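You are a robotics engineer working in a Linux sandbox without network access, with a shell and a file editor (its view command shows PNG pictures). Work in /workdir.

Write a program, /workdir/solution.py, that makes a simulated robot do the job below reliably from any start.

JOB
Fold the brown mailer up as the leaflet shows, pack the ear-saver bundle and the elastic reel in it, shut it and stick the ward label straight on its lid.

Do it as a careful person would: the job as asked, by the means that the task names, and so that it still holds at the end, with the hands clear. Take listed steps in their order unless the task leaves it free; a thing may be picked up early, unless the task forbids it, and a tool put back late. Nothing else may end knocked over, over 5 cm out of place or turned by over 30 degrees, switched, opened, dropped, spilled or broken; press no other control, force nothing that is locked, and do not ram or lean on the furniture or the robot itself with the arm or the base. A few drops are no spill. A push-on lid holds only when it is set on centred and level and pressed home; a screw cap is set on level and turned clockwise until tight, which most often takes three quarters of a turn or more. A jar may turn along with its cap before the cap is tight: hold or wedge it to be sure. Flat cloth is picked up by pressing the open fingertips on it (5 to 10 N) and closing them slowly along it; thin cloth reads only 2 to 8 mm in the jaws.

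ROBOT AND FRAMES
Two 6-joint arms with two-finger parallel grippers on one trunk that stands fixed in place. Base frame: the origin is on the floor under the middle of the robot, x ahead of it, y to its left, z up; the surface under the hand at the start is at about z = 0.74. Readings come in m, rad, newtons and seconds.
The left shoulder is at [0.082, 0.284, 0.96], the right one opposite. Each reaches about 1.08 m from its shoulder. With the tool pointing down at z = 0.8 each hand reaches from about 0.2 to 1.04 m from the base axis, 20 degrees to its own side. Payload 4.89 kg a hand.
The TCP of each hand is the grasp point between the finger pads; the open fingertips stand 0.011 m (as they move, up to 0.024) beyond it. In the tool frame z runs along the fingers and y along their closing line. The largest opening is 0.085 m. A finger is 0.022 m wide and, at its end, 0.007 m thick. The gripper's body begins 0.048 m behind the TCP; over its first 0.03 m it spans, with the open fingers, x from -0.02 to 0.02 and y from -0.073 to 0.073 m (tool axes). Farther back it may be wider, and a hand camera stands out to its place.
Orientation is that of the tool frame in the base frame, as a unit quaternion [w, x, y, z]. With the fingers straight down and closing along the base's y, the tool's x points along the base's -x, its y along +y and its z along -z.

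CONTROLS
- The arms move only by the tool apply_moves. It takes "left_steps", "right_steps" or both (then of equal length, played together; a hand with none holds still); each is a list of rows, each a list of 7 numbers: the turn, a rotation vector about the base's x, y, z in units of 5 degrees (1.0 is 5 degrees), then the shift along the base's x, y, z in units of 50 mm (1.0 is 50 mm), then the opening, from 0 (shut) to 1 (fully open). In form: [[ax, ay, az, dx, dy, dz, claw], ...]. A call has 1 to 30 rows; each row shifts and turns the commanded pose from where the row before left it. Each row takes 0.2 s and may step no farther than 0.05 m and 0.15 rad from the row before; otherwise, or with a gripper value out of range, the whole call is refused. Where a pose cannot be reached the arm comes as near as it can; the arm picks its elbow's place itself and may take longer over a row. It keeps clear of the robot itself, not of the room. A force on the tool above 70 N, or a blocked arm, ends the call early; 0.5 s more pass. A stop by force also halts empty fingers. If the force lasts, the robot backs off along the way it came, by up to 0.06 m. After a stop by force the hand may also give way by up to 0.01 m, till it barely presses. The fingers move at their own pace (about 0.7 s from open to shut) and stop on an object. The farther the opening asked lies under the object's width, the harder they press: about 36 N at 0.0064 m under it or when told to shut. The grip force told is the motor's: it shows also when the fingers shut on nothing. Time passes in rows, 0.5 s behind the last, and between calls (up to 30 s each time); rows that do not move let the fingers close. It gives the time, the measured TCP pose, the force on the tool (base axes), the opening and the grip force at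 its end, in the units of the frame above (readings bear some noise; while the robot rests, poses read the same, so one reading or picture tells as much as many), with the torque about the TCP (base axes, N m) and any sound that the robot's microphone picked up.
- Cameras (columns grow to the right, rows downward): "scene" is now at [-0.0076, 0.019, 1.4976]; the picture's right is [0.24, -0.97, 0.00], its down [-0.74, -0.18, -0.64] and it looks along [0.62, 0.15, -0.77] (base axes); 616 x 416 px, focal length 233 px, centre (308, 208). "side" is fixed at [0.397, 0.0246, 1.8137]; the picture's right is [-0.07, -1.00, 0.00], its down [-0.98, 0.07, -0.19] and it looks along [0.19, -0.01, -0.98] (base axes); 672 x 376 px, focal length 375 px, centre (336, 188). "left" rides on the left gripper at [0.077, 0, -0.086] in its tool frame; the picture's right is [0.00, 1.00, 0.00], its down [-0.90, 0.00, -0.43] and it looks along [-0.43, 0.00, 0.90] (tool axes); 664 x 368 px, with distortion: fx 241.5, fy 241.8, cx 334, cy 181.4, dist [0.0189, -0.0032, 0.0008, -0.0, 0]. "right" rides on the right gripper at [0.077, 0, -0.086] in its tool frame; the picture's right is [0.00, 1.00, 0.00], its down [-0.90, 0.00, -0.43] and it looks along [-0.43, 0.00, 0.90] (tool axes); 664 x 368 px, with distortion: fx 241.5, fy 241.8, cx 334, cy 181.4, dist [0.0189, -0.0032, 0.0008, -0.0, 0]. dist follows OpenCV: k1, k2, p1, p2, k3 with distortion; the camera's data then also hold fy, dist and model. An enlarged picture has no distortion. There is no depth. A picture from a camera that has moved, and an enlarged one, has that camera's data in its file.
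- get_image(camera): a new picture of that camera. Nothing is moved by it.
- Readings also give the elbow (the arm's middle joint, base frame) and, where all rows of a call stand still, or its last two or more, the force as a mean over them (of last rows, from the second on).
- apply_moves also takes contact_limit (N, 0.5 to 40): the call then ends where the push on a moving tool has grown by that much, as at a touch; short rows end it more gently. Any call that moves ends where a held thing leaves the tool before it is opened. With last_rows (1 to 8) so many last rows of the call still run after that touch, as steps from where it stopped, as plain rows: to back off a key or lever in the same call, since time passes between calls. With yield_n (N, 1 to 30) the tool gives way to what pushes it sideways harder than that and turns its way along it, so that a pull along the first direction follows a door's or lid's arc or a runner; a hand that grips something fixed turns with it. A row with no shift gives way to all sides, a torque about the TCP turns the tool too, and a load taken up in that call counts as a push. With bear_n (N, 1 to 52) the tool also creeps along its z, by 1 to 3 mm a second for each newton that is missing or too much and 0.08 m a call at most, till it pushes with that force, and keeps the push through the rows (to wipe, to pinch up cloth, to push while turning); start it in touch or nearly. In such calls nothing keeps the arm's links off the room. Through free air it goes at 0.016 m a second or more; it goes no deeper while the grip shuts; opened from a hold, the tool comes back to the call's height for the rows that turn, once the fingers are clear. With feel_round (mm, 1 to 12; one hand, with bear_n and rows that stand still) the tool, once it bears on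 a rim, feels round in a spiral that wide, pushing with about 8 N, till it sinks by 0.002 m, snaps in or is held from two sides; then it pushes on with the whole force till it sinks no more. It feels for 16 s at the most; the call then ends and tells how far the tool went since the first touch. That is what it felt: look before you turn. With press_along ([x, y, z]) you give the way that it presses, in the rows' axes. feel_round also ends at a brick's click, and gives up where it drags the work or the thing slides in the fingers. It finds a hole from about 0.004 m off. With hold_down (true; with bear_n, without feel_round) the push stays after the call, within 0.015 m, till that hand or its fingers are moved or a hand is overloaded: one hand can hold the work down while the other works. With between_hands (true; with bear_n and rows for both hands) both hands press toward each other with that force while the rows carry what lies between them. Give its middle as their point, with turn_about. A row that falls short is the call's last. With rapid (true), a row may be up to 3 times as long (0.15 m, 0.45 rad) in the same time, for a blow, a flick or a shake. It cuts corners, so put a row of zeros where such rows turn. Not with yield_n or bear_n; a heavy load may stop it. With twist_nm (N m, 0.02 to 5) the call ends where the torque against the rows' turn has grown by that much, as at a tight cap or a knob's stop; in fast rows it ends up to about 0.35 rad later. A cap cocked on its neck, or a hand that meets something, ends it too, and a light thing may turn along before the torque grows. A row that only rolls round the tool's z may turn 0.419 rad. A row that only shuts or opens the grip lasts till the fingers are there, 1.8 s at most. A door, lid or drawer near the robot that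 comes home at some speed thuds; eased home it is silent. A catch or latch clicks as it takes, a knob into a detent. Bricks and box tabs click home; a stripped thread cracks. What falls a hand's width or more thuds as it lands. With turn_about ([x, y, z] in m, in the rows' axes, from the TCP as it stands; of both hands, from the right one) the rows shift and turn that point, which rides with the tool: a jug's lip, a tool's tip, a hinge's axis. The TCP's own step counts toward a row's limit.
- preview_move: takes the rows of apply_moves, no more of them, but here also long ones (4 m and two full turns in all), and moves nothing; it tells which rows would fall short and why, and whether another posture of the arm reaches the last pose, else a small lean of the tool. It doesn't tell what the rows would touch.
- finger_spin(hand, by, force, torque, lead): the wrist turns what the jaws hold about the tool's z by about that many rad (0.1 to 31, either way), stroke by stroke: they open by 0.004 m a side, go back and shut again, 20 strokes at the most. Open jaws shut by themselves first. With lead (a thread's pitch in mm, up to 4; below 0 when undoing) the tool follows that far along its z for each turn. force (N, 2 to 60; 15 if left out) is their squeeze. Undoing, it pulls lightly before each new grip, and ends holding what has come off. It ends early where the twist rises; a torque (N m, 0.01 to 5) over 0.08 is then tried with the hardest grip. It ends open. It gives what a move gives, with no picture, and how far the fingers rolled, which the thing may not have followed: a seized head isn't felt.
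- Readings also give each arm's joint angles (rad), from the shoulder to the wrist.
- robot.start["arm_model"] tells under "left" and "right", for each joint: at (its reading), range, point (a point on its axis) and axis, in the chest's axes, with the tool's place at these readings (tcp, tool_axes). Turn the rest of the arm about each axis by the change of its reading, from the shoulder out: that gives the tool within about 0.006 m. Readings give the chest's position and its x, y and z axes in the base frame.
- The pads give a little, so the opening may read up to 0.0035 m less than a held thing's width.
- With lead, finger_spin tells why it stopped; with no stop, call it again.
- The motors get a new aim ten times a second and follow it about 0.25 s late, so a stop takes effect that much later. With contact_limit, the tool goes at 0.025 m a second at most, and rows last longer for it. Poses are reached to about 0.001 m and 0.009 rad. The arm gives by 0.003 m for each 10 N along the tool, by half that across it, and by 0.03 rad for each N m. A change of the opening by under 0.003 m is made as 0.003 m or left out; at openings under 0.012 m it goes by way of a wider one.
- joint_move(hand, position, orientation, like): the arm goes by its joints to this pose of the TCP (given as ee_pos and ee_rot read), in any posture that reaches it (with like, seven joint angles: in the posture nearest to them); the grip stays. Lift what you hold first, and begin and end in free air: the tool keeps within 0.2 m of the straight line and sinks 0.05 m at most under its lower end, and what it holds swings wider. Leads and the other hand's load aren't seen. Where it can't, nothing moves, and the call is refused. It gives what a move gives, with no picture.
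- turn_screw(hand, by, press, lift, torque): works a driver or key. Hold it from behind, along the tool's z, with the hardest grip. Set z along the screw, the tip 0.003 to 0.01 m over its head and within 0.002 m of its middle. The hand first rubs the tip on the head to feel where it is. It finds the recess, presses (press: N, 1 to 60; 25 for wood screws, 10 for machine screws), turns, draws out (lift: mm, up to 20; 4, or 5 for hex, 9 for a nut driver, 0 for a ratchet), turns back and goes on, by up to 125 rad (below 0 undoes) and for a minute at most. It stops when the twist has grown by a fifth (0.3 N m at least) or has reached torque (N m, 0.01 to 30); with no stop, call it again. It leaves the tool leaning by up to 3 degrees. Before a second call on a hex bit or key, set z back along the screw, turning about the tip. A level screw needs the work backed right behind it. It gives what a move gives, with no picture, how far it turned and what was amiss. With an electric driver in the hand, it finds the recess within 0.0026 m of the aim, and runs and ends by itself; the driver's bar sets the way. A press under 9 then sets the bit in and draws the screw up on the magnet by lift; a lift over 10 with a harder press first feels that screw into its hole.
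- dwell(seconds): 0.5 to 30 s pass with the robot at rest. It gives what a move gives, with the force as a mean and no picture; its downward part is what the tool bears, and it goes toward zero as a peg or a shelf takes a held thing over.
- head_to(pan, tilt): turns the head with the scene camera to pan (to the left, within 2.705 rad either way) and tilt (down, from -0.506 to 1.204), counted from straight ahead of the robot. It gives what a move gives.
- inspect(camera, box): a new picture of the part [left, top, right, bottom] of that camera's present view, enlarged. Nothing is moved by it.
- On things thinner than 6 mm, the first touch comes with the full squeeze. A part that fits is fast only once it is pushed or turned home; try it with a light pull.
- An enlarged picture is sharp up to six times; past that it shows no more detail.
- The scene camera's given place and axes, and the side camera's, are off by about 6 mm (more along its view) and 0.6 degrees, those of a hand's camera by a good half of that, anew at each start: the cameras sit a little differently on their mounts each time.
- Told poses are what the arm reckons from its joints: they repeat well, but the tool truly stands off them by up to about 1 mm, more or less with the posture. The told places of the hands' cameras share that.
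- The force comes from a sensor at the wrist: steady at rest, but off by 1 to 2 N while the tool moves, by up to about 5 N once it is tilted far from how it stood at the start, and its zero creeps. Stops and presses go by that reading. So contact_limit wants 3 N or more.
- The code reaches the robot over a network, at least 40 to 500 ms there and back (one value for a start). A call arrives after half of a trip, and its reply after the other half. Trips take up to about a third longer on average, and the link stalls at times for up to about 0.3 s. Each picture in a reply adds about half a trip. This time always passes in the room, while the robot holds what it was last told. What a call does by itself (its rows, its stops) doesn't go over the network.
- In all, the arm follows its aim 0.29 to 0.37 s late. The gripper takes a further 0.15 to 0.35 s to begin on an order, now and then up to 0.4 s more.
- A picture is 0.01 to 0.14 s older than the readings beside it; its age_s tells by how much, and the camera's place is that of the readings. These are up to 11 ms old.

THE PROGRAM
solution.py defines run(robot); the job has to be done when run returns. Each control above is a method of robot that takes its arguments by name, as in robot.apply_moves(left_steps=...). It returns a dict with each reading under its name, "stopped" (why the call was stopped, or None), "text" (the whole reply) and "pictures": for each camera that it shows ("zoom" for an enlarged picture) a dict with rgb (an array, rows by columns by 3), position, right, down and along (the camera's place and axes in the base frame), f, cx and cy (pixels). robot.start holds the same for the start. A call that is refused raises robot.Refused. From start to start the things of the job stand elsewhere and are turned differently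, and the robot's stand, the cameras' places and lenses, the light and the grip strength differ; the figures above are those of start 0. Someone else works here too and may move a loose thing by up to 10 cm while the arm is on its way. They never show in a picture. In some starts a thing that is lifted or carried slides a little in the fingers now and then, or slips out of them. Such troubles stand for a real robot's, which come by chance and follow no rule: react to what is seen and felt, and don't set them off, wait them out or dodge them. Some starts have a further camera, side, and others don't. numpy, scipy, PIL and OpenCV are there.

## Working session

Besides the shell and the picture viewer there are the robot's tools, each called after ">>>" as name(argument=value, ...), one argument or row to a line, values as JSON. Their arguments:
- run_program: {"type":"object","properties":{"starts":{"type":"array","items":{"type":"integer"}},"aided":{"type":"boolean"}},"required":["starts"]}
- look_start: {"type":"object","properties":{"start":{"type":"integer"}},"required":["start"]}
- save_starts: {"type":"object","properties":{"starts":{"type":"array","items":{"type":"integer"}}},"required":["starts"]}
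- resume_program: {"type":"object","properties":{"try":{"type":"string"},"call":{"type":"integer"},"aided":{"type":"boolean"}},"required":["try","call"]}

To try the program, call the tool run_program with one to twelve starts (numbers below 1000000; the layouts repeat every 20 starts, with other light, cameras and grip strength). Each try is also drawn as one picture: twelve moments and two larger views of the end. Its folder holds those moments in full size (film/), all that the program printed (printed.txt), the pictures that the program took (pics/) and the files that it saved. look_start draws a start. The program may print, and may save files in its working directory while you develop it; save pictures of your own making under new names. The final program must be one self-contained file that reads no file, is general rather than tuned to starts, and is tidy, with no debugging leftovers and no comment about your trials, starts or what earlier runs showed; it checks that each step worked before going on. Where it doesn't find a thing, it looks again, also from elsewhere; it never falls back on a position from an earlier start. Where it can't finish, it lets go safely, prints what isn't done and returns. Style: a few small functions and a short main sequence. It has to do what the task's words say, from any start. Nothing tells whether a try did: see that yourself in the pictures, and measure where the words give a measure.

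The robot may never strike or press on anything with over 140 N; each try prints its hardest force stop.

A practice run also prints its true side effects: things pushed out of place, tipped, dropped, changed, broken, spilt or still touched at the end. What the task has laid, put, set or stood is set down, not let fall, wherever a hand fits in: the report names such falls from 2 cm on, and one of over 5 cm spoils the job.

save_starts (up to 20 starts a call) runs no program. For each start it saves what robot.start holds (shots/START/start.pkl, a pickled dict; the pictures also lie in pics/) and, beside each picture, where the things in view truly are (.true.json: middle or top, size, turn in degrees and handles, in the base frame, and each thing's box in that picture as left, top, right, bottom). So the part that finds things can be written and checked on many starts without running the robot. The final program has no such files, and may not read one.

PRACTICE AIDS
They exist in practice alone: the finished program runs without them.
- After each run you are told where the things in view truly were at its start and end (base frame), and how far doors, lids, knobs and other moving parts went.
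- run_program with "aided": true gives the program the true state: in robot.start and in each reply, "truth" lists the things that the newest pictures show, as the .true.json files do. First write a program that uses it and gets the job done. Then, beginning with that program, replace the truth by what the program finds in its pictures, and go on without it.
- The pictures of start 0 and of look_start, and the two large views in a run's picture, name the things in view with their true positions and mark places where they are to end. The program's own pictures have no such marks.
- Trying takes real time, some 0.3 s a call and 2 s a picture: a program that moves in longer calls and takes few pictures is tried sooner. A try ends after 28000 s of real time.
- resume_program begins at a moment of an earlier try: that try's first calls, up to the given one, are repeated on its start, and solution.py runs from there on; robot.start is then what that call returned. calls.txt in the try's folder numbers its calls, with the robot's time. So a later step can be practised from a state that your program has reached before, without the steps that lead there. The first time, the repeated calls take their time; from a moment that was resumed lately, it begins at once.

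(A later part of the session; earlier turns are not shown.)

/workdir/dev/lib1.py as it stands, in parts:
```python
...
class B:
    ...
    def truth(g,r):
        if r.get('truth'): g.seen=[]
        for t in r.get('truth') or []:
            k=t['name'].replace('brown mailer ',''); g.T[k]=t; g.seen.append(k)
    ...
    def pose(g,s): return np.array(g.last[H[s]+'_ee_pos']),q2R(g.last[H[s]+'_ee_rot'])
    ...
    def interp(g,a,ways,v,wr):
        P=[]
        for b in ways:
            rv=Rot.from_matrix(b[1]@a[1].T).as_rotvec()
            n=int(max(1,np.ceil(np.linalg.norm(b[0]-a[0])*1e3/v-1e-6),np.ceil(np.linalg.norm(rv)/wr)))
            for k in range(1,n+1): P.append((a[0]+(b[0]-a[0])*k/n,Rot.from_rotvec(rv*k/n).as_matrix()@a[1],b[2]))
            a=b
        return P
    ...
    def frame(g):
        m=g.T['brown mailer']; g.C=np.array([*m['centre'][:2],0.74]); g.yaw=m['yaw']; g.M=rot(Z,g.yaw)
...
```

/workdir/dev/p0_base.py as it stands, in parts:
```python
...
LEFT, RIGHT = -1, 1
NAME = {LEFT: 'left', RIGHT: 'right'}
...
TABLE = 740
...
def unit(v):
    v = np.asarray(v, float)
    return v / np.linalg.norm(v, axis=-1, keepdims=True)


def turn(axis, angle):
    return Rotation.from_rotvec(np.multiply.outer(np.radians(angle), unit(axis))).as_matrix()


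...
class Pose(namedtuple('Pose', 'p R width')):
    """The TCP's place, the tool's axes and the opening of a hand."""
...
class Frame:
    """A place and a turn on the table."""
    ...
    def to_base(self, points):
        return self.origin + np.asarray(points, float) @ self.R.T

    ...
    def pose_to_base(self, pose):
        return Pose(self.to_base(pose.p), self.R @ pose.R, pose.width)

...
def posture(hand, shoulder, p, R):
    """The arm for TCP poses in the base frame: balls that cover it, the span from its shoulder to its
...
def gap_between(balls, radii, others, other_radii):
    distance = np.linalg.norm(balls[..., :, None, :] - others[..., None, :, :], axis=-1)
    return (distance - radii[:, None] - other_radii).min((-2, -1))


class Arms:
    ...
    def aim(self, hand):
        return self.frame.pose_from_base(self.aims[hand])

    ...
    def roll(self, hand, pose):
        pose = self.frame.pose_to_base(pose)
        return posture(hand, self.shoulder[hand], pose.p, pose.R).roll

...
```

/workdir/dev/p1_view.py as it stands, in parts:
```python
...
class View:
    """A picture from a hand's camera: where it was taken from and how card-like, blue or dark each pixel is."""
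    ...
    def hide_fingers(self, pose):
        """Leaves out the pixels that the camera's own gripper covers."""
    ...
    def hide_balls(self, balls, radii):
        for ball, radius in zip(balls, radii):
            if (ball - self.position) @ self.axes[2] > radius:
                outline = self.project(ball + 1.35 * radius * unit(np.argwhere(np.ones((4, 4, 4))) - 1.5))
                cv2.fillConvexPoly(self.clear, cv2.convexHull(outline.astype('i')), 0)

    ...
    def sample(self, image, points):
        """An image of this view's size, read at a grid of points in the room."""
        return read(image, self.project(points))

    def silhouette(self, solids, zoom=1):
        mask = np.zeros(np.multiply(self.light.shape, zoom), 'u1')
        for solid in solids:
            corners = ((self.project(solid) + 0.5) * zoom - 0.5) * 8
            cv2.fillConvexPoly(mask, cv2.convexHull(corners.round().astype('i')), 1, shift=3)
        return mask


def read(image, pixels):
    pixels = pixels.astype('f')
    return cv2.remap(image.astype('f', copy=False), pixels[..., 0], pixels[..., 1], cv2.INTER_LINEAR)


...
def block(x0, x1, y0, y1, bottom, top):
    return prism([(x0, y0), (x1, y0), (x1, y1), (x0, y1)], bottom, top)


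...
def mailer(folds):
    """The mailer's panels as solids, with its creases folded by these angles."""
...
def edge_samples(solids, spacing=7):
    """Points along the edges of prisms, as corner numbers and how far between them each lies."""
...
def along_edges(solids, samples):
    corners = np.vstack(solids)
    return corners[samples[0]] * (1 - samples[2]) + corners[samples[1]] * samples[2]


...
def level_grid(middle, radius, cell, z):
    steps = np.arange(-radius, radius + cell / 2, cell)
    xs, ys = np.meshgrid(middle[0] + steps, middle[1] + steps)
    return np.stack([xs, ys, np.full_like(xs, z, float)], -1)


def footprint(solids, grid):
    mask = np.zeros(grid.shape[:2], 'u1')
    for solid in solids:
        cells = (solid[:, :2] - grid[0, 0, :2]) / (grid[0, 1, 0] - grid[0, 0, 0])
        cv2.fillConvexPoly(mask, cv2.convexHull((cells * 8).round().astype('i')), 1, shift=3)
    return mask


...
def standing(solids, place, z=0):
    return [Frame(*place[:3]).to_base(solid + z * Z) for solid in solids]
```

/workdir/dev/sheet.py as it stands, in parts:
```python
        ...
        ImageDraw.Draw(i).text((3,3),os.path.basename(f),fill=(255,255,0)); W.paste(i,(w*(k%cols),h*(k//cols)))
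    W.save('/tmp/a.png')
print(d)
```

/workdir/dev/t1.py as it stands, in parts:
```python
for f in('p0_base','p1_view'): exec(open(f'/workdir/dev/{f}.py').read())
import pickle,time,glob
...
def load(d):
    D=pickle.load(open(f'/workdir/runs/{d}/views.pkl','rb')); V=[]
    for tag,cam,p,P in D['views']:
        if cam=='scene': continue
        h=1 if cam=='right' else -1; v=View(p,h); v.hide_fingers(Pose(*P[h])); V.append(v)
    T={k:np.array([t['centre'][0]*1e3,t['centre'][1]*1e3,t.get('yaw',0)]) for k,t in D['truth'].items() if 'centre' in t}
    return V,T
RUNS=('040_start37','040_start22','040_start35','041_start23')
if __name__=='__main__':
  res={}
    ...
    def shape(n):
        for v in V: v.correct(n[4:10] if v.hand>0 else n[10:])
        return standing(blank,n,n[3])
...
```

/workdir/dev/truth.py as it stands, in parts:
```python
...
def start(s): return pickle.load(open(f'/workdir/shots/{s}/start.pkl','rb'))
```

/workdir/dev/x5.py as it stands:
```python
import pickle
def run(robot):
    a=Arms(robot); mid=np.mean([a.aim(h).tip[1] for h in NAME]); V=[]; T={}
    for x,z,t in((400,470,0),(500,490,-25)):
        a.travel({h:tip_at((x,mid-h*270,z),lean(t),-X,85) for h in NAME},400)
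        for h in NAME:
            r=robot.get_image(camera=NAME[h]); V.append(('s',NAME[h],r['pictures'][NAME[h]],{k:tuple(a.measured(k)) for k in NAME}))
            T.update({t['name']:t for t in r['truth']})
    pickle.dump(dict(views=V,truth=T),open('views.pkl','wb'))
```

>>> run_program(
  starts=[40,41,42,43,46,47,50,51,53,56],
  aided=true,
)

```text
start 40: the program ran to its end; ended at 5 s after 6 calls; force stops 0; side effects: none; picture: runs/044_start40/film.png
truly, at the start (base frame, m): brown mailer middle [0.655, 0.12, 0.741], turned 78.0 degrees; ear-saver bundle middle [0.432, 0.421, 0.749], turned 24.0 degrees; brown mailer inside top [0.652, 0.12, 0.743], turned 78.0 degrees; elastic reel middle [0.528, 0.384, 0.749], turned -62.0 degrees; ward label middle [0.84, -0.185, 0.815], turned -45.0 degrees; brown mailer left back ear middle [0.544, 0.016, 0.741], turned to 0.0 degrees (shut 90.0, open 0.0); brown mailer left wall top middle [0.619, -0.046, 0.741], turned to 0.0 degrees (shut 90.0, open 0.0); brown mailer left outer wall middle [0.627, -0.012, 0.741], turned to -0.0 degrees (shut 90.0, open 0.0); brown mailer left inner wall middle [0.612, -0.08, 0.741], turned to 0.0 degrees (shut 90.0, open 0.0); brown mailer left lid wing middle [0.46, 0.044, 0.741], turned to 0.0 degrees (shut 90.0, open 0.0); brown mailer left front ear middle [0.714, -0.021, 0.741], turned to -0.0 degrees (shut 90.0, open 0.0); brown mailer back wall middle [0.569, 0.138, 0.741], turned to -0.0 degrees (shut 90.0, open 0.0); brown mailer lid middle [0.485, 0.157, 0.741], turned to -0.0 degrees (shut 90.0, open 0.0); brown mailer front wall middle [0.741, 0.101, 0.741], turned to 0.0 degrees (shut 90.0, open 0.0); brown mailer right lid wing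 middle [0.509, 0.269, 0.741], turned to 0.0 degrees (shut 90.0, open 0.0); small stock carton middle [0.7, 0.615, 0.785], turned -45.0 degrees
truly, at the end (base frame, m): brown mailer middle [0.655, 0.12, 0.741], turned 78.0 degrees; ear-saver bundle middle [0.432, 0.421, 0.749], turned 24.0 degrees; brown mailer inside top [0.652, 0.12, 0.743], turned 78.0 degrees; elastic reel middle [0.528, 0.384, 0.749], turned -62.0 degrees; ward label middle [0.84, -0.185, 0.815], turned -45.0 degrees
truly, parts that move: brown mailer left back ear turns from 90 (shut) to 0 (open) degrees: 0 at the start, 0 to 0 on the way, 0 at the end; brown mailer left wall top turns from 90 (shut) to 0 (open) degrees: 0 at the start, 0 to 0 on the way, 0 at the end; brown mailer left outer wall turns from 90 (shut) to 0 (open) degrees: -0 at the start, -0 to -0 on the way, -0 at the end; brown mailer left inner wall turns from 90 (shut) to 0 (open) degrees: 0 at the start, 0 to 0 on the way, 0 at the end; brown mailer left lid wing turns from 90 (shut) to 0 (open) degrees: 0 at the start, 0 to 0 on the way, 0 at the end; brown mailer left front ear turns from 90 (shut) to 0 (open) degrees: -0 at the start, -0 to -0 on the way, -0 at the end; brown mailer back wall turns from 90 (shut) to 0 (open) degrees: -0 at the start, -0 to -0 on the way, -0 at the end; brown mailer lid turns from 90 (shut) to 0 (open) degrees: -0 at the start, -0 to -0 on the way, -0 at the end

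start 41: the program ran to its end; ended at 5 s after 6 calls; force stops 0; side effects: none; picture: runs/044_start41/film.png
truly, at the start (base frame, m): brown mailer middle [0.606, -0.133, 0.741], turned -45.0 degrees; ear-saver bundle middle [0.463, 0.136, 0.749], turned -53.0 degrees; brown mailer inside top [0.609, -0.13, 0.743], turned -45.0 degrees; elastic reel middle [0.637, 0.224, 0.749], turned 166.0 degrees; ward label middle [0.874, -0.199, 0.815], turned -75.0 degrees; brown mailer front wall middle [0.544, -0.195, 0.741], turned to 0.0 degrees (shut 90.0, open 0.0); brown mailer left front ear middle [0.457, -0.106, 0.741], turned to -0.0 degrees (shut 90.0, open 0.0); brown mailer right front ear middle [0.633, -0.283, 0.741], turned to -0.0 degrees (shut 90.0, open 0.0); brown mailer left outer wall middle [0.511, -0.037, 0.741], turned to -0.0 degrees (shut 90.0, open 0.0); brown mailer right outer wall middle [0.702, -0.229, 0.741], turned to -0.0 degrees (shut 90.0, open 0.0); brown mailer left wall top middle [0.487, -0.013, 0.741], turned to 0.0 degrees (shut 90.0, open 0.0); brown mailer back wall middle [0.669, -0.071, 0.741], turned to -0.0 degrees (shut 90.0, open 0.0); brown mailer right wall top middle [0.726, -0.254, 0.741], turned to 0.0 degrees (shut 90.0, open 0.0); brown mailer left inner wall middle [0.463, 0.012, 0.741], turned to 0.0 degrees (shut 90.0, open 0.0); brown mailer left lid wing middle [0.649, 0.072, 0.741], turned to 0.0 degrees (shut 90.0, open 0.0); brown mailer left back ear middle [0.58, 0.016, 0.741], turned to 0.0 degrees (shut 90.0, open 0.0)
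truly, at the end (base frame, m): brown mailer middle [0.606, -0.133, 0.741], turned -45.0 degrees; ear-saver bundle middle [0.463, 0.136, 0.749], turned -53.0 degrees; brown mailer inside top [0.609, -0.13, 0.743], turned -45.0 degrees; elastic reel middle [0.637, 0.224, 0.749], turned 166.0 degrees; ward label middle [0.874, -0.199, 0.815], turned -75.0 degrees
truly, parts that move: brown mailer front wall turns from 90 (shut) to 0 (open) degrees: 0 at the start, 0 to 0 on the way, 0 at the end; brown mailer left front ear turns from 90 (shut) to 0 (open) degrees: -0 at the start, -0 to -0 on the way, -0 at the end; brown mailer right front ear turns from 90 (shut) to 0 (open) degrees: -0 at the start, -0 to -0 on the way, -0 at the end; brown mailer left outer wall turns from 90 (shut) to 0 (open) degrees: -0 at the start, -0 to -0 on the way, -0 at the end; brown mailer right outer wall turns from 90 (shut) to 0 (open) degrees: -0 at the start, -0 to -0 on the way, -0 at the end; brown mailer left wall top turns from 90 (shut) to 0 (open) degrees: 0 at the start, 0 to 0 on the way, 0 at the end; brown mailer back wall turns from 90 (shut) to 0 (open) degrees: -0 at the start, -0 to -0 on the way, -0 at the end; brown mailer right wall top turns from 90 (shut) to 0 (open) degrees: 0 at the start, 0 to 0 on the way, 0 at the end

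start 42: the program ran to its end; ended at 7 s after 6 calls; force stops 0; side effects: none; picture: runs/044_start42/film.png
truly, at the start (base frame, m): brown mailer middle [0.617, -0.036, 0.741], turned 25.0 degrees; ear-saver bundle middle [0.781, 0.238, 0.749], turned 101.0 degrees; brown mailer inside top [0.616, -0.032, 0.743], turned 25.0 degrees; elastic reel middle [0.634, 0.296, 0.749], turned -39.0 degrees; ward label middle [0.732, -0.345, 0.815], turned -116.0 degrees; brown mailer right lid wing middle [0.649, 0.171, 0.741], turned to 0.0 degrees (shut 90.0, open 0.0); brown mailer tuck flap middle [0.51, 0.198, 0.741], turned to -0.0 degrees (shut 90.0, open 0.0); brown mailer right back ear middle [0.695, 0.095, 0.741], turned to 0.0 degrees (shut 90.0, open 0.0); brown mailer left front ear middle [0.54, -0.167, 0.741], turned to -0.0 degrees (shut 90.0, open 0.0); brown mailer lid middle [0.545, 0.123, 0.741], turned to -0.0 degrees (shut 90.0, open 0.0); brown mailer front wall middle [0.654, -0.116, 0.741], turned to 0.0 degrees (shut 90.0, open 0.0); brown mailer left outer wall middle [0.495, -0.092, 0.741], turned to -0.0 degrees (shut 90.0, open 0.0); brown mailer back wall middle [0.581, 0.044, 0.741], turned to -0.0 degrees (shut 90.0, open 0.0); label feeder middle [0.776, -0.366, 0.777], turned -116.0 degrees; brown mailer left wall top middle [0.463, -0.107, 0.741], turned to -0.0 degrees (shut 90.0, open 0.0); brown mailer right wall top middle [0.772, 0.035, 0.741], turned to 0.0 degrees (shut 90.0, open 0.0)
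truly, at the end (base frame, m): brown mailer middle [0.617, -0.036, 0.741], turned 25.0 degrees; ear-saver bundle middle [0.781, 0.238, 0.749], turned 101.0 degrees; brown mailer inside top [0.616, -0.032, 0.743], turned 25.0 degrees; elastic reel middle [0.634, 0.296, 0.749], turned -39.0 degrees; ward label middle [0.732, -0.345, 0.815], turned -116.0 degrees
truly, parts that move: brown mailer right lid wing turns from 90 (shut) to 0 (open) degrees: 0 at the start, 0 to 0 on the way, 0 at the end; brown mailer tuck flap turns from 90 (shut) to 0 (open) degrees: -0 at the start, -0 to -0 on the way, -0 at the end; brown mailer right back ear turns from 90 (shut) to 0 (open) degrees: 0 at the start, 0 to 0 on the way, 0 at the end; brown mailer left front ear turns from 90 (shut) to 0 (open) degrees: -0 at the start, -0 to -0 on the way, -0 at the end; brown mailer lid turns from 90 (shut) to 0 (open) degrees: -0 at the start, -0 to -0 on the way, -0 at the end; brown mailer front wall turns from 90 (shut) to 0 (open) degrees: 0 at the start, 0 to 0 on the way, 0 at the end; brown mailer left outer wall turns from 90 (shut) to 0 (open) degrees: -0 at the start, -0 to -0 on the way, -0 at the end; brown mailer back wall turns from 90 (shut) to 0 (open) degrees: -0 at the start, -0 to -0 on the way, -0 at the end

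start 43: the program ran to its end; ended at 8 s after 6 calls; force stops 0; side effects: none; picture: runs/044_start43/film.png
truly, at the start (base frame, m): brown mailer middle [0.332, -0.404, 0.741], turned -76.0 degrees; ear-saver bundle middle [0.3, -0.061, 0.749], turned -128.0 degrees; brown mailer inside top [0.336, -0.403, 0.743], turned -76.0 degrees; elastic reel middle [0.514, -0.084, 0.749], turned -74.0 degrees; ward label middle [0.501, -0.752, 0.815], turned -54.0 degrees; brown mailer right outer wall middle [0.365, -0.535, 0.741], turned to -0.0 degrees (shut 90.0, open 0.0); brown mailer right wall top middle [0.374, -0.569, 0.741], turned to 0.0 degrees (shut 90.0, open 0.0); brown mailer right back ear middle [0.447, -0.504, 0.741], turned to 0.0 degrees (shut 90.0, open 0.0); brown mailer right front ear middle [0.279, -0.547, 0.741], turned to -0.0 degrees (shut 90.0, open 0.0); brown mailer right inner wall middle [0.383, -0.602, 0.741], turned to 0.0 degrees (shut 90.0, open 0.0); brown mailer back wall middle [0.417, -0.382, 0.741], turned to -0.0 degrees (shut 90.0, open 0.0); brown mailer front wall middle [0.247, -0.426, 0.741], turned to 0.0 degrees (shut 90.0, open 0.0); brown mailer right lid wing middle [0.53, -0.472, 0.741], turned to 0.0 degrees (shut 90.0, open 0.0); brown mailer lid middle [0.501, -0.361, 0.741], turned to -0.0 degrees (shut 90.0, open 0.0); brown mailer left lid wing middle [0.473, -0.249, 0.741], turned to 0.0 degrees (shut 90.0, open 0.0); brown mailer left outer wall middle [0.298, -0.273, 0.741], turned to -0.0 degrees (shut 90.0, open 0.0)
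truly, at the end (base frame, m): brown mailer middle [0.332, -0.404, 0.741], turned -76.0 degrees; ear-saver bundle middle [0.3, -0.061, 0.749], turned -128.0 degrees; brown mailer inside top [0.336, -0.403, 0.743], turned -76.0 degrees; elastic reel middle [0.514, -0.084, 0.749], turned -74.0 degrees; ward label middle [0.501, -0.752, 0.815], turned -54.0 degrees
truly, parts that move: brown mailer right outer wall turns from 90 (shut) to 0 (open) degrees: -0 at the start, -0 to -0 on the way, -0 at the end; brown mailer right wall top turns from 90 (shut) to 0 (open) degrees: 0 at the start, 0 to 0 on the way, 0 at the end; brown mailer right back ear turns from 90 (shut) to 0 (open) degrees: 0 at the start, 0 to 0 on the way, 0 at the end; brown mailer right front ear turns from 90 (shut) to 0 (open) degrees: -0 at the start, -0 to -0 on the way, -0 at the end; brown mailer right inner wall turns from 90 (shut) to 0 (open) degrees: 0 at the start, 0 to 0 on the way, 0 at the end; brown mailer back wall turns from 90 (shut) to 0 (open) degrees: -0 at the start, -0 to -0 on the way, -0 at the end; brown mailer front wall turns from 90 (shut) to 0 (open) degrees: 0 at the start, 0 to 0 on the way, 0 at the end; brown mailer right lid wing turns from 90 (shut) to 0 (open) degrees: 0 at the start, 0 to 0 on the way, 0 at the end

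start 46: the program ran to its end; ended at 7 s after 6 calls; force stops 0; side effects: none; picture: runs/044_start46/film.png
truly, at the start (base frame, m): brown mailer middle [0.487, -0.344, 0.741], turned -83.0 degrees; ear-saver bundle middle [0.702, -0.015, 0.749], turned -1.0 degrees; brown mailer inside top [0.491, -0.343, 0.743], turned -83.0 degrees; elastic reel middle [0.577, -0.093, 0.749], turned 73.0 degrees; ward label middle [0.565, -0.657, 0.815], turned -111.0 degrees; brown mailer left inner wall middle [0.463, -0.141, 0.741], turned to 0.0 degrees (shut 90.0, open 0.0); brown mailer left wall top middle [0.467, -0.175, 0.741], turned to 0.0 degrees (shut 90.0, open 0.0); brown mailer right front ear middle [0.416, -0.478, 0.741], turned to -0.0 degrees (shut 90.0, open 0.0); brown mailer left outer wall middle [0.471, -0.21, 0.741], turned to -0.0 degrees (shut 90.0, open 0.0); brown mailer right wall top middle [0.508, -0.512, 0.741], turned to 0.0 degrees (shut 90.0, open 0.0); brown mailer left back ear middle [0.558, -0.209, 0.741], turned to 0.0 degrees (shut 90.0, open 0.0); brown mailer right outer wall middle [0.504, -0.478, 0.741], turned to -0.0 degrees (shut 90.0, open 0.0); brown mailer right inner wall middle [0.512, -0.546, 0.741], turned to 0.0 degrees (shut 90.0, open 0.0); brown mailer left front ear middle [0.386, -0.23, 0.741], turned to -0.0 degrees (shut 90.0, open 0.0); brown mailer front wall middle [0.4, -0.354, 0.741], turned to 0.0 degrees (shut 90.0, open 0.0); brown mailer left lid wing middle [0.647, -0.208, 0.741], turned to 0.0 degrees (shut 90.0, open 0.0)
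truly, at the end (base frame, m): brown mailer middle [0.487, -0.344, 0.741], turned -83.0 degrees; ear-saver bundle middle [0.702, -0.015, 0.749], turned -1.0 degrees; brown mailer inside top [0.491, -0.343, 0.743], turned -83.0 degrees; elastic reel middle [0.577, -0.093, 0.749], turned 73.0 degrees; ward label middle [0.565, -0.657, 0.815], turned -111.0 degrees
truly, parts that move: brown mailer left inner wall turns from 90 (shut) to 0 (open) degrees: 0 at the start, 0 to 0 on the way, 0 at the end; brown mailer left wall top turns from 90 (shut) to 0 (open) degrees: 0 at the start, 0 to 0 on the way, 0 at the end; brown mailer right front ear turns from 90 (shut) to 0 (open) degrees: -0 at the start, -0 to -0 on the way, -0 at the end; brown mailer left outer wall turns from 90 (shut) to 0 (open) degrees: -0 at the start, -0 to -0 on the way, -0 at the end; brown mailer right wall top turns from 90 (shut) to 0 (open) degrees: 0 at the start, 0 to 0 on the way, 0 at the end; brown mailer left back ear turns from 90 (shut) to 0 (open) degrees: 0 at the start, 0 to 0 on the way, 0 at the end; brown mailer right outer wall turns from 90 (shut) to 0 (open) degrees: -0 at the start, -0 to -0 on the way, -0 at the end; brown mailer right inner wall turns from 90 (shut) to 0 (open) degrees: 0 at the start, 0 to 0 on the way, 0 at the end

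start 47: the program ran to its end; ended at 7 s after 6 calls; force stops 0; side effects: none; picture: runs/044_start47/film.png
truly, at the start (base frame, m): brown mailer middle [0.704, -0.059, 0.741], turned 20.0 degrees; ear-saver bundle middle [0.41, 0.151, 0.749], turned -7.0 degrees; brown mailer inside top [0.703, -0.055, 0.743], turned 20.0 degrees; elastic reel middle [0.704, 0.297, 0.749], turned -171.0 degrees; ward label middle [0.916, -0.299, 0.815], turned -39.0 degrees; brown mailer left front ear middle [0.616, -0.182, 0.741], turned to -0.0 degrees (shut 90.0, open 0.0); brown mailer tuck flap middle [0.618, 0.184, 0.741], turned to -0.0 degrees (shut 90.0, open 0.0); brown mailer front wall middle [0.734, -0.141, 0.741], turned to 0.0 degrees (shut 90.0, open 0.0); brown mailer lid middle [0.646, 0.106, 0.741], turned to -0.0 degrees (shut 90.0, open 0.0); brown mailer left wall top middle [0.544, -0.116, 0.741], turned to -0.0 degrees (shut 90.0, open 0.0); brown mailer left outer wall middle [0.577, -0.104, 0.741], turned to -0.0 degrees (shut 90.0, open 0.0); brown mailer left inner wall middle [0.512, -0.127, 0.741], turned to -0.0 degrees (shut 90.0, open 0.0); brown mailer left lid wing middle [0.537, 0.067, 0.741], turned to 0.0 degrees (shut 90.0, open 0.0); brown mailer right lid wing middle [0.754, 0.145, 0.741], turned to 0.0 degrees (shut 90.0, open 0.0); label feeder middle [0.946, -0.261, 0.777], turned -39.0 degrees; brown mailer back wall middle [0.675, 0.024, 0.741], turned to -0.0 degrees (shut 90.0, open 0.0)
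truly, at the end (base frame, m): brown mailer middle [0.704, -0.059, 0.741], turned 20.0 degrees; ear-saver bundle middle [0.41, 0.151, 0.749], turned -7.0 degrees; brown mailer inside top [0.703, -0.055, 0.743], turned 20.0 degrees; elastic reel middle [0.704, 0.297, 0.749], turned -171.0 degrees; ward label middle [0.916, -0.299, 0.815], turned -39.0 degrees
truly, parts that move: brown mailer left front ear turns from 90 (shut) to 0 (open) degrees: -0 at the start, -0 to -0 on the way, -0 at the end; brown mailer tuck flap turns from 90 (shut) to 0 (open) degrees: -0 at the start, -0 to -0 on the way, -0 at the end; brown mailer front wall turns from 90 (shut) to 0 (open) degrees: 0 at the start, 0 to 0 on the way, 0 at the end; brown mailer lid turns from 90 (shut) to 0 (open) degrees: -0 at the start, -0 to -0 on the way, -0 at the end; brown mailer left wall top turns from 90 (shut) to 0 (open) degrees: -0 at the start, -0 to -0 on the way, -0 at the end; brown mailer left outer wall turns from 90 (shut) to 0 (open) degrees: -0 at the start, -0 to -0 on the way, -0 at the end; brown mailer left inner wall turns from 90 (shut) to 0 (open) degrees: -0 at the start, -0 to -0 on the way, -0 at the end; brown mailer left lid wing turns from 90 (shut) to 0 (open) degrees: 0 at the start, 0 to 0 on the way, 0 at the end

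start 50: the program ran to its end; ended at 6 s after 6 calls; force stops 0; side effects: none; picture: runs/044_start50/film.png
truly, at the start (base frame, m): brown mailer middle [0.573, -0.02, 0.741], turned -17.0 degrees; ear-saver bundle middle [0.369, 0.138, 0.749], turned 25.0 degrees; brown mailer inside top [0.574, -0.017, 0.743], turned -17.0 degrees; elastic reel middle [0.434, 0.276, 0.749], turned 69.0 degrees; ward label middle [0.901, -0.295, 0.815], turned -30.0 degrees; brown mailer tuck flap middle [0.649, 0.226, 0.741], turned to -0.0 degrees (shut 90.0, open 0.0); brown mailer left lid wing middle [0.514, 0.181, 0.741], turned to 0.0 degrees (shut 90.0, open 0.0); small stock carton middle [0.7, 0.474, 0.785], turned -45.0 degrees; brown mailer lid middle [0.624, 0.146, 0.741], turned to -0.0 degrees (shut 90.0, open 0.0); brown mailer right front ear middle [0.667, -0.14, 0.741], turned to -0.0 degrees (shut 90.0, open 0.0); brown mailer front wall middle [0.547, -0.104, 0.741], turned to 0.0 degrees (shut 90.0, open 0.0); brown mailer left back ear middle [0.479, 0.099, 0.741], turned to 0.0 degrees (shut 90.0, open 0.0); brown mailer back wall middle [0.599, 0.064, 0.741], turned to -0.0 degrees (shut 90.0, open 0.0); brown mailer right outer wall middle [0.702, -0.06, 0.741], turned to -0.0 degrees (shut 90.0, open 0.0); brown mailer right wall top middle [0.735, -0.07, 0.741], turned to 0.0 degrees (shut 90.0, open 0.0); brown mailer right lid wing middle [0.735, 0.113, 0.741], turned to 0.0 degrees (shut 90.0, open 0.0)
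truly, at the end (base frame, m): brown mailer middle [0.573, -0.02, 0.741], turned -17.0 degrees; ear-saver bundle middle [0.369, 0.138, 0.749], turned 25.0 degrees; brown mailer inside top [0.574, -0.017, 0.743], turned -17.0 degrees; elastic reel middle [0.434, 0.276, 0.749], turned 69.0 degrees; ward label middle [0.901, -0.295, 0.815], turned -30.0 degrees
truly, parts that move: brown mailer tuck flap turns from 90 (shut) to 0 (open) degrees: -0 at the start, -0 to -0 on the way, -0 at the end; brown mailer left lid wing turns from 90 (shut) to 0 (open) degrees: 0 at the start, 0 to 0 on the way, 0 at the end; brown mailer lid turns from 90 (shut) to 0 (open) degrees: -0 at the start, -0 to -0 on the way, -0 at the end; brown mailer right front ear turns from 90 (shut) to 0 (open) degrees: -0 at the start, -0 to -0 on the way, -0 at the end; brown mailer front wall turns from 90 (shut) to 0 (open) degrees: 0 at the start, 0 to 0 on the way, 0 at the end; brown mailer left back ear turns from 90 (shut) to 0 (open) degrees: 0 at the start, 0 to 0 on the way, 0 at the end; brown mailer back wall turns from 90 (shut) to 0 (open) degrees: -0 at the start, -0 to -0 on the way, -0 at the end; brown mailer right outer wall turns from 90 (shut) to 0 (open) degrees: -0 at the start, -0 to -0 on the way, -0 at the end

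start 51: the program ran to its end; ended at 7 s after 6 calls; force stops 0; side effects: none; picture: runs/044_start51/film.png
truly, at the start (base frame, m): brown mailer middle [0.409, -0.354, 0.741], turned -150.0 degrees; ear-saver bundle middle [0.382, -0.084, 0.749], turned -46.0 degrees; brown mailer inside top [0.411, -0.357, 0.743], turned -150.0 degrees; elastic reel middle [0.52, -0.039, 0.749], turned -13.0 degrees; ward label middle [0.295, -0.737, 0.815], turned -57.0 degrees; brown mailer right back ear middle [0.344, -0.491, 0.741], turned to 0.0 degrees (shut 90.0, open 0.0); brown mailer back wall middle [0.453, -0.43, 0.741], turned to -0.0 degrees (shut 90.0, open 0.0); brown mailer left front ear middle [0.475, -0.217, 0.741], turned to -0.0 degrees (shut 90.0, open 0.0); brown mailer right lid wing middle [0.396, -0.563, 0.741], turned to 0.0 degrees (shut 90.0, open 0.0); brown mailer right outer wall middle [0.292, -0.421, 0.741], turned to -0.0 degrees (shut 90.0, open 0.0); brown mailer left inner wall middle [0.586, -0.253, 0.741], turned to 0.0 degrees (shut 90.0, open 0.0); brown mailer lid middle [0.496, -0.505, 0.741], turned to -0.0 degrees (shut 90.0, open 0.0); brown mailer right wall top middle [0.262, -0.438, 0.741], turned to -0.0 degrees (shut 90.0, open 0.0); brown mailer left wall top middle [0.557, -0.27, 0.741], turned to 0.0 degrees (shut 90.0, open 0.0); small stock carton middle [0.83, -0.06, 0.785], turned -90.0 degrees; brown mailer right inner wall middle [0.232, -0.455, 0.741], turned to 0.0 degrees (shut 90.0, open 0.0)
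truly, at the end (base frame, m): brown mailer middle [0.409, -0.354, 0.741], turned -150.0 degrees; ear-saver bundle middle [0.382, -0.084, 0.749], turned -46.0 degrees; brown mailer inside top [0.411, -0.357, 0.743], turned -150.0 degrees; elastic reel middle [0.52, -0.039, 0.749], turned -13.0 degrees; ward label middle [0.295, -0.737, 0.815], turned -57.0 degrees
truly, parts that move: brown mailer right back ear turns from 90 (shut) to 0 (open) degrees: 0 at the start, 0 to 0 on the way, 0 at the end; brown mailer back wall turns from 90 (shut) to 0 (open) degrees: -0 at the start, -0 to -0 on the way, -0 at the end; brown mailer left front ear turns from 90 (shut) to 0 (open) degrees: -0 at the start, -0 to -0 on the way, -0 at the end; brown mailer right lid wing turns from 90 (shut) to 0 (open) degrees: 0 at the start, 0 to 0 on the way, 0 at the end; brown mailer right outer wall turns from 90 (shut) to 0 (open) degrees: -0 at the start, -0 to -0 on the way, -0 at the end; brown mailer left inner wall turns from 90 (shut) to 0 (open) degrees: 0 at the start, 0 to 0 on the way, 0 at the end; brown mailer lid turns from 90 (shut) to 0 (open) degrees: -0 at the start, -0 to -0 on the way, -0 at the end; brown mailer right wall top turns from 90 (shut) to 0 (open) degrees: -0 at the start, -0 to -0 on the way, -0 at the end

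start 53: the program ran to its end; ended at 5 s after 6 calls; force stops 0; side effects: none; picture: runs/044_start53/film.png
truly, at the start (base frame, m): brown mailer middle [0.359, -0.42, 0.741], turned -101.0 degrees; ear-saver bundle middle [0.278, -0.131, 0.749], turned 75.0 degrees; brown mailer inside top [0.363, -0.421, 0.743], turned -101.0 degrees; elastic reel middle [0.436, -0.109, 0.749], turned -175.0 degrees; ward label middle [0.363, -0.816, 0.815], turned -101.0 degrees; brown mailer right lid wing middle [0.509, -0.566, 0.741], turned to 0.0 degrees (shut 90.0, open 0.0); brown mailer right back ear middle [0.421, -0.559, 0.741], turned to 0.0 degrees (shut 90.0, open 0.0); label feeder middle [0.41, -0.826, 0.777], turned -101.0 degrees; brown mailer right inner wall middle [0.321, -0.62, 0.741], turned to 0.0 degrees (shut 90.0, open 0.0); brown mailer right wall top middle [0.327, -0.587, 0.741], turned to 0.0 degrees (shut 90.0, open 0.0); brown mailer right outer wall middle [0.334, -0.552, 0.741], turned to -0.0 degrees (shut 90.0, open 0.0); brown mailer lid middle [0.53, -0.452, 0.741], turned to -0.0 degrees (shut 90.0, open 0.0); brown mailer back wall middle [0.446, -0.436, 0.741], turned to -0.0 degrees (shut 90.0, open 0.0); small stock carton middle [0.83, -0.11, 0.785], turned -90.0 degrees; brown mailer tuck flap middle [0.612, -0.468, 0.741], turned to -0.0 degrees (shut 90.0, open 0.0); brown mailer left inner wall middle [0.397, -0.219, 0.741], turned to 0.0 degrees (shut 90.0, open 0.0)
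truly, at the end (base frame, m): brown mailer middle [0.359, -0.42, 0.741], turned -101.0 degrees; ear-saver bundle middle [0.278, -0.131, 0.749], turned 75.0 degrees; brown mailer inside top [0.363, -0.421, 0.743], turned -101.0 degrees; elastic reel middle [0.436, -0.109, 0.749], turned -175.0 degrees; ward label middle [0.363, -0.816, 0.815], turned -101.0 degrees
truly, parts that move: brown mailer right lid wing turns from 90 (shut) to 0 (open) degrees: 0 at the start, 0 to 0 on the way, 0 at the end; brown mailer right back ear turns from 90 (shut) to 0 (open) degrees: 0 at the start, 0 to 0 on the way, 0 at the end; brown mailer right inner wall turns from 90 (shut) to 0 (open) degrees: 0 at the start, 0 to 0 on the way, 0 at the end; brown mailer right wall top turns from 90 (shut) to 0 (open) degrees: 0 at the start, 0 to 0 on the way, 0 at the end; brown mailer right outer wall turns from 90 (shut) to 0 (open) degrees: -0 at the start, -0 to -0 on the way, -0 at the end; brown mailer lid turns from 90 (shut) to 0 (open) degrees: -0 at the start, -0 to -0 on the way, -0 at the end; brown mailer back wall turns from 90 (shut) to 0 (open) degrees: -0 at the start, -0 to -0 on the way, -0 at the end; brown mailer tuck flap turns from 90 (shut) to 0 (open) degrees: -0 at the start, -0 to -0 on the way, -0 at the end

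start 56: the program ran to its end; ended at 5 s after 6 calls; force stops 0; side effects: none; picture: runs/044_start56/film.png
truly, at the start (base frame, m): brown mailer middle [0.596, -0.005, 0.741], turned -34.0 degrees; ear-saver bundle middle [0.477, 0.223, 0.749], turned 88.0 degrees; brown mailer inside top [0.599, -0.002, 0.743], turned -34.0 degrees; elastic reel middle [0.654, 0.331, 0.749], turned 51.0 degrees; ward label middle [0.968, -0.222, 0.815], turned -10.0 degrees; brown mailer right front ear middle [0.652, -0.147, 0.741], turned to -0.0 degrees (shut 90.0, open 0.0); small stock carton middle [0.771, 0.544, 0.785], turned -45.0 degrees; brown mailer front wall middle [0.548, -0.078, 0.741], turned to 0.0 degrees (shut 90.0, open 0.0); brown mailer tuck flap middle [0.739, 0.209, 0.741], turned to -0.0 degrees (shut 90.0, open 0.0); brown mailer left lid wing middle [0.598, 0.204, 0.741], turned to 0.0 degrees (shut 90.0, open 0.0); brown mailer right outer wall middle [0.709, -0.08, 0.741], turned to -0.0 degrees (shut 90.0, open 0.0); brown mailer right wall top middle [0.738, -0.1, 0.741], turned to 0.0 degrees (shut 90.0, open 0.0); brown mailer right inner wall middle [0.766, -0.119, 0.741], turned to 0.0 degrees (shut 90.0, open 0.0); leaflet middle [0.96, 0.281, 0.873], turned -49.0 degrees; brown mailer lid middle [0.693, 0.14, 0.741], turned to -0.0 degrees (shut 90.0, open 0.0); brown mailer left back ear middle [0.541, 0.136, 0.741], turned to 0.0 degrees (shut 90.0, open 0.0)
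truly, at the end (base frame, m): brown mailer middle [0.596, -0.005, 0.741], turned -34.0 degrees; ear-saver bundle middle [0.477, 0.223, 0.749], turned 88.0 degrees; brown mailer inside top [0.599, -0.002, 0.743], turned -34.0 degrees; elastic reel middle [0.654, 0.331, 0.749], turned 51.0 degrees; ward label middle [0.968, -0.222, 0.815], turned -10.0 degrees
truly, parts that move: brown mailer right front ear turns from 90 (shut) to 0 (open) degrees: -0 at the start, -0 to -0 on the way, -0 at the end; brown mailer front wall turns from 90 (shut) to 0 (open) degrees: 0 at the start, 0 to 0 on the way, 0 at the end; brown mailer tuck flap turns from 90 (shut) to 0 (open) degrees: -0 at the start, -0 to -0 on the way, -0 at the end; brown mailer left lid wing turns from 90 (shut) to 0 (open) degrees: 0 at the start, 0 to 0 on the way, 0 at the end; brown mailer right outer wall turns from 90 (shut) to 0 (open) degrees: -0 at the start, -0 to -0 on the way, -0 at the end; brown mailer right wall top turns from 90 (shut) to 0 (open) degrees: 0 at the start, 0 to 0 on the way, 0 at the end; brown mailer right inner wall turns from 90 (shut) to 0 (open) degrees: 0 at the start, 0 to 0 on the way, 0 at the end; brown mailer lid turns from 90 (shut) to 0 (open) degrees: -0 at the start, -0 to -0 on the way, -0 at the end
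```

```bash
cd /workdir; cat > dev/p3_plan.py <<'E'
# ---------------------------------------------------------------- finding room to work

def round_kernel(radius):
    return cv2.getStructuringElement(cv2.MORPH_ELLIPSE, (2 * radius + 1,) * 2)


def bare_table(view):
    """The pixels of smooth and pale regions."""
    shade = cv2.GaussianBlur(view.light, (0, 0), 1) + 0.01
    rough = cv2.morphologyEx(shade, cv2.MORPH_GRADIENT, round_kernel(2)) / shade
    labels, count = ndimage.label((shade > 0.5) & (view.brown < 0.45) & (rough < 0.1) & (view.clear > 0))
    pale = np.r_[False, ndimage.mean(shade, labels, np.arange(1, count + 1)) > 0.8]
    return cv2.dilate(pale[labels].astype('u1'), round_kernel(2))


class Room:
    """Where the table is and what stands on it, as distances on a grid."""
    CELL, TALL = 8, 280
    GRID = level_grid((700, 0), 1200, CELL, TABLE)

    def __init__(self, views, known):
        """Reads the table from pictures. Whatever is on it besides the known solids counts as tall."""
        bare, covered = np.zeros((2,) + self.GRID.shape[:2])
        for view in views:
            open_view, plain = view.clear * (1 - cv2.dilate(view.silhouette(known), round_kernel(6))), bare_table(view)
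            bare += view.sample(view.clear * plain, self.GRID) > 0.5
            covered += view.sample(open_view * (1 - plain), self.GRID) > 0.5
        things = cv2.dilate(footprint(known, self.GRID), round_kernel(6)) > 0
        bare = cv2.morphologyEx((bare > covered).astype('u1'), cv2.MORPH_OPEN, round_kernel(2)) > 0
        labels, _ = ndimage.label(bare | things)
        places = self.GRID[bare & (labels == np.bincount(labels[things]).argmax())]
        table = footprint([places], self.GRID) > 0
        free = cv2.morphologyEx((bare | things).astype('u1'), cv2.MORPH_OPEN, round_kernel(5))
        tall = cv2.morphologyEx(self.behind_edge(places) * (1 - free), cv2.MORPH_OPEN, round_kernel(3))
        self.support = self.distance(~table) - self.distance(table)
        self.things = {'tall': (self.TALL, self.distance(tall > 0)), 'robot': (60, self.distance(self.GRID[..., 0] < 160))}

    def behind_edge(self, places):
        """The cells that may be table: those behind the longest edge that the seen part turns to the robot."""
        corners = cv2.approxPolyDP(cv2.convexHull(places[:, :2].astype('f')), 12, True)[:, 0]
        edges = np.roll(corners, -1, 0) - corners
        facing = corners[:, 0] * edges[:, 1] - corners[:, 1] * edges[:, 0] < 0
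        along = unit([*edges[np.argmax(np.linalg.norm(edges, axis=1) * facing)], 0])
        inside = np.ones(self.GRID.shape[:2], 'u1')
        for axis in (along, np.cross(Z, along)):
            low, high = (places @ axis).min(), (places @ axis).max()
            inside &= ((self.GRID @ axis > low + 25) | (high < 0)) & ((self.GRID @ axis < high - 25) | (low > 0))
        return inside

    def distance(self, mask):
        return (ndimage.distance_transform_edt(~mask) * self.CELL).astype('f')

    def put(self, name, solids):
        self.things[name] = np.vstack(solids)[:, 2].max() - TABLE, self.distance(footprint(solids, self.GRID) > 0)

    def look_up(self, field, points):
        cells = ((points[..., :2] - self.GRID[0, 0, :2]) / self.CELL + 0.5).astype(int).clip(0, len(field) - 1)
        return field[cells[..., 1], cells[..., 0]]

    def clearance(self, points, names):
        """How far points are from these things."""
        return np.min([np.hypot(self.look_up(field, points), np.maximum(0, points[..., 2] - TABLE - height))
                       for height, field in (self.things[name] for name in names)], axis=0)


class Rehearsal(Arms):
    """Goes through moves without the robot, and notes where the hands come."""

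    def __init__(self, moves, start=watch):
        self.frame, self.clicks, self.moments = Frame(0, 0, 0), 0, []
        self.aims = {h: self.frame.pose_to_base(start(h)) for h in NAME}
        self.play({h: [self.aims[h]] for h in NAME})
        moves(self)
        kept, marks = [], np.zeros((0, 6, 3))
        for moment in self.moments:
            mark = [pose.p + pose.R @ arm for pose in moment.values() for arm in (0 * Z, -240 * Z, 80 * X)]
            if (np.linalg.norm(marks - mark, axis=2).max(1) > 45).all():
                kept.append(moment)
                marks = np.r_[marks, [mark]]
        self.poses = {h: Pose(*(np.array(part) for part in zip(*(moment[h] for moment in kept)))) for h in NAME}
        tips = np.array([pose.tip for moment in self.moments for pose in moment.values()])
        self.footholds = np.unique((tips[tips[:, 2] < 2] / 20).round() * 20, axis=0)

    def play(self, paths, **options):
        for row in zip(*paths.values()):
            self.aims.update(zip(paths, row))
            self.moments.append({h: self.aim(h) for h in NAME})

    def force(self, hand):
        return np.zeros(3)

    def settle(self, hand):
        pass

    def wait(self, seconds):
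        pass


def carried(places, points):
    """Points of a frame that stands at each of the places (x, y, yaw), in the base frame."""
    return points @ np.swapaxes(turn(Z, places[:, 2]), 1, 2) + (places * (1, 1, 0) + TABLE * Z)[:, None]


def leeway(room, shoulder, rehearsal, places, hands=(LEFT, RIGHT), without=()):
    """For each place of the frame, the least room in mm that the arms have to spare in a rehearsal."""
    spare, balls = {}, {}
    for hand in hands:
        poses = rehearsal.poses[hand]
        arm = posture(hand, shoulder[hand], carried(places, poses.p), turn(Z, places[:, 2])[:, None] @ poses.R)
        balls[hand] = arm.balls.astype('f')
        spare[hand,'far']=790 - arm.span; spare[hand,'near']=arm.span - 185; spare[hand,'roll']=2 * (175 - np.abs(arm.roll))
        spare[hand,'own']=gap_between(balls[hand][..., :13, :], arm.radii[:13], balls[hand][..., -9:, :], arm.radii[-9:]) - 20
        spare[hand,'room']=(room.clearance(arm.balls[..., :-9, :], set(room.things) - set(without)) - arm.radii[:-9]).min(-1) - 5
    if len(hands) == 2:
        spare[0,'pair']=np.minimum(*[gap_between(balls[hand], arm.radii, balls[-hand][..., 10:, :], arm.radii[10:]) - 25 for hand in hands])
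    if len(rehearsal.footholds): spare[0,'foot']=room.look_up(room.support, carried(places, rehearsal.footholds))
    leeway.parts={k:v.min(1) for k,v in spare.items()}
    return np.min([part.min(1) for part in spare.values()], axis=0)


class Slides:
    """The places to which the mailer can be dragged from where it is, and the effort that it takes."""
    PIVOT, STEPS = np.array([0, 50, 0]), np.array([20, 20, 7.5])

    def __init__(self, room, frame, solids):
        lattice = np.moveaxis(np.mgrid[-16:17, -16:17, -24:25], 0, -1)
        self.pivots = lattice * self.STEPS + (*frame.to_base(self.PIVOT)[:2], frame.yaw)
        places = self.pivots.reshape(-1, 3)
        self.places = places - turn(Z, places[:, 2]) @ self.PIVOT
        outline = np.unique((along_edges(solids, edge_samples(solids)) / 15).round() * 15, axis=0)
        outline = outline[(np.abs(outline[:, 0]) > 70) | (np.abs(outline[:, 1]) > 50)][::3]
        self.spare = np.concatenate([np.minimum(
            room.clearance(carried(part, outline), room.things).min(1),
            room.look_up(room.support, carried(part, block(-60, 60, 0, 80, 0, 0))).min(1))
            for part in np.array_split(self.places, 40)])
        toll = np.interp(self.spare, (-20, 0, 30), (400, 150, 20)).reshape(lattice.shape[:3])
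        self.effort = np.where(lattice.any(-1), np.inf, 0)
        for _ in range(70):
            self.effort = np.minimum(self.effort, ndimage.minimum_filter(self.effort, 3) + toll + 0.1 * np.abs(lattice).sum(-1))

    def best(self, rate, enough=25):
        """The number of the place where rate(places), a leeway, is best for the effort, and the leeway there."""
        price = (self.effort.ravel() > 0) * 12 + self.effort.ravel() / 60
        hope = np.minimum(enough, self.spare + 10) - price
        best = (-np.inf, 0, 0)
        for part in np.array_split(np.argsort(-hope)[:12000], 200):
            if hope[part[0]] < best[0]:
                break
            spare = np.minimum(rate(self.places[part]), self.spare[part] + 10)
            best = max(best, *zip(np.minimum(enough, spare) - price[part], part, spare))
        return best

    def way_to(self, number):
        """The pivot's places from the present one to this one."""
        way = [np.array(np.unravel_index(number, self.effort.shape))]
        while self.effort[tuple(way[0])] > 0:
            near = (way[0] + np.argwhere(np.ones((3, 3, 3))) - 1).clip(0, np.subtract(self.effort.shape, 1))
            way.insert(0, near[self.effort[tuple(near.T)].argmin()])
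        return self.pivots[tuple(np.transpose(way))]


E
cat > dev/t2.py <<'E'
for f in('p0_base','p1_view','p2_moves','p3_plan'): exec(open(f'/workdir/dev/{f}.py').read())
import pickle,time,glob,sys
sys.path.insert(0,'/workdir/dev'); import truth as TR
from PIL import Image
np.set_printoptions(precision=0,suppress=True,linewidth=200)
SH={h:np.array([60,-420*h,960.]) for h in NAME}
def load(d):
    D=pickle.load(open(f'/workdir/runs/{d}/views.pkl','rb')); V=[]
    for tag,cam,p,P in D['views']:
        if cam=='scene': continue
        h=1 if cam=='right' else -1; v=View(p,h); v.hide_fingers(Pose(*P[h]))
        for k in NAME:
            a=posture(k,SH[k],P[k][0],P[k][1]); v.hide_balls(a.balls[10*(k==h):],a.radii[10*(k==h):])
        V.append(v)
    T={k:np.array([t['centre'][0]*1e3,t['centre'][1]*1e3,t.get('yaw',0)]) for k,t in TR.truth(int(d.split('start')[1])%20).items() if 'centre' in t}
    return V,T
def draw(room,views,marks=()):
    G=room.GRID; w=sum(v.sample(v.clear,G) for v in views)+1e-3
    im=(sum(v.sample(v.rgb,G)*v.sample(v.clear,G)[...,None] for v in views)/w[...,None]*200).clip(0,255).astype('u1')
    m=room.things['tall'][1]==0; im[m]=im[m]//2+(100,0,0)
    im[np.abs(room.support)<9]=(0,255,0)
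    for pts,c in marks:
        q=((pts[:,:2]-G[0,0,:2])/8).round().astype(int).clip(0,300); im[q[:,1],q[:,0]]=c
    return np.ascontiguousarray(im.transpose(1,0,2)[::-1,::-1][80:225,60:275])
def world(d):
    V,T=load(d); S={'feeder':standing(FEEDER,T['ward label']),'bundle':standing(BUNDLE,T['ear-saver bundle']),'reel':standing(REEL,T['elastic reel'])}
    r=Room(V,standing(mailer({}),T['brown mailer'])+sum(S.values(),[]))
    for k in S: r.put(k,S[k])
    return V,T,r
RUNS=sorted(d.split('/')[-1] for d in glob.glob('/workdir/runs/044_*'))
def show(out,cols=5,z=1.6):
    im=np.vstack([np.hstack(out[i:i+cols]) for i in range(0,len(out),cols)]); Image.fromarray(im).resize((int(im.shape[1]*z),int(im.shape[0]*z)),Image.BILINEAR).save('/tmp/a.png')
if __name__=='__main__':
  out=[]
  for d in RUNS:
    V,T,r=world(d); out.append(draw(r,V))
  show(out)
E
time python dev/t2.py
```

```text
real	0m4.579s
user	0m4.632s
sys	0m0.247s
```

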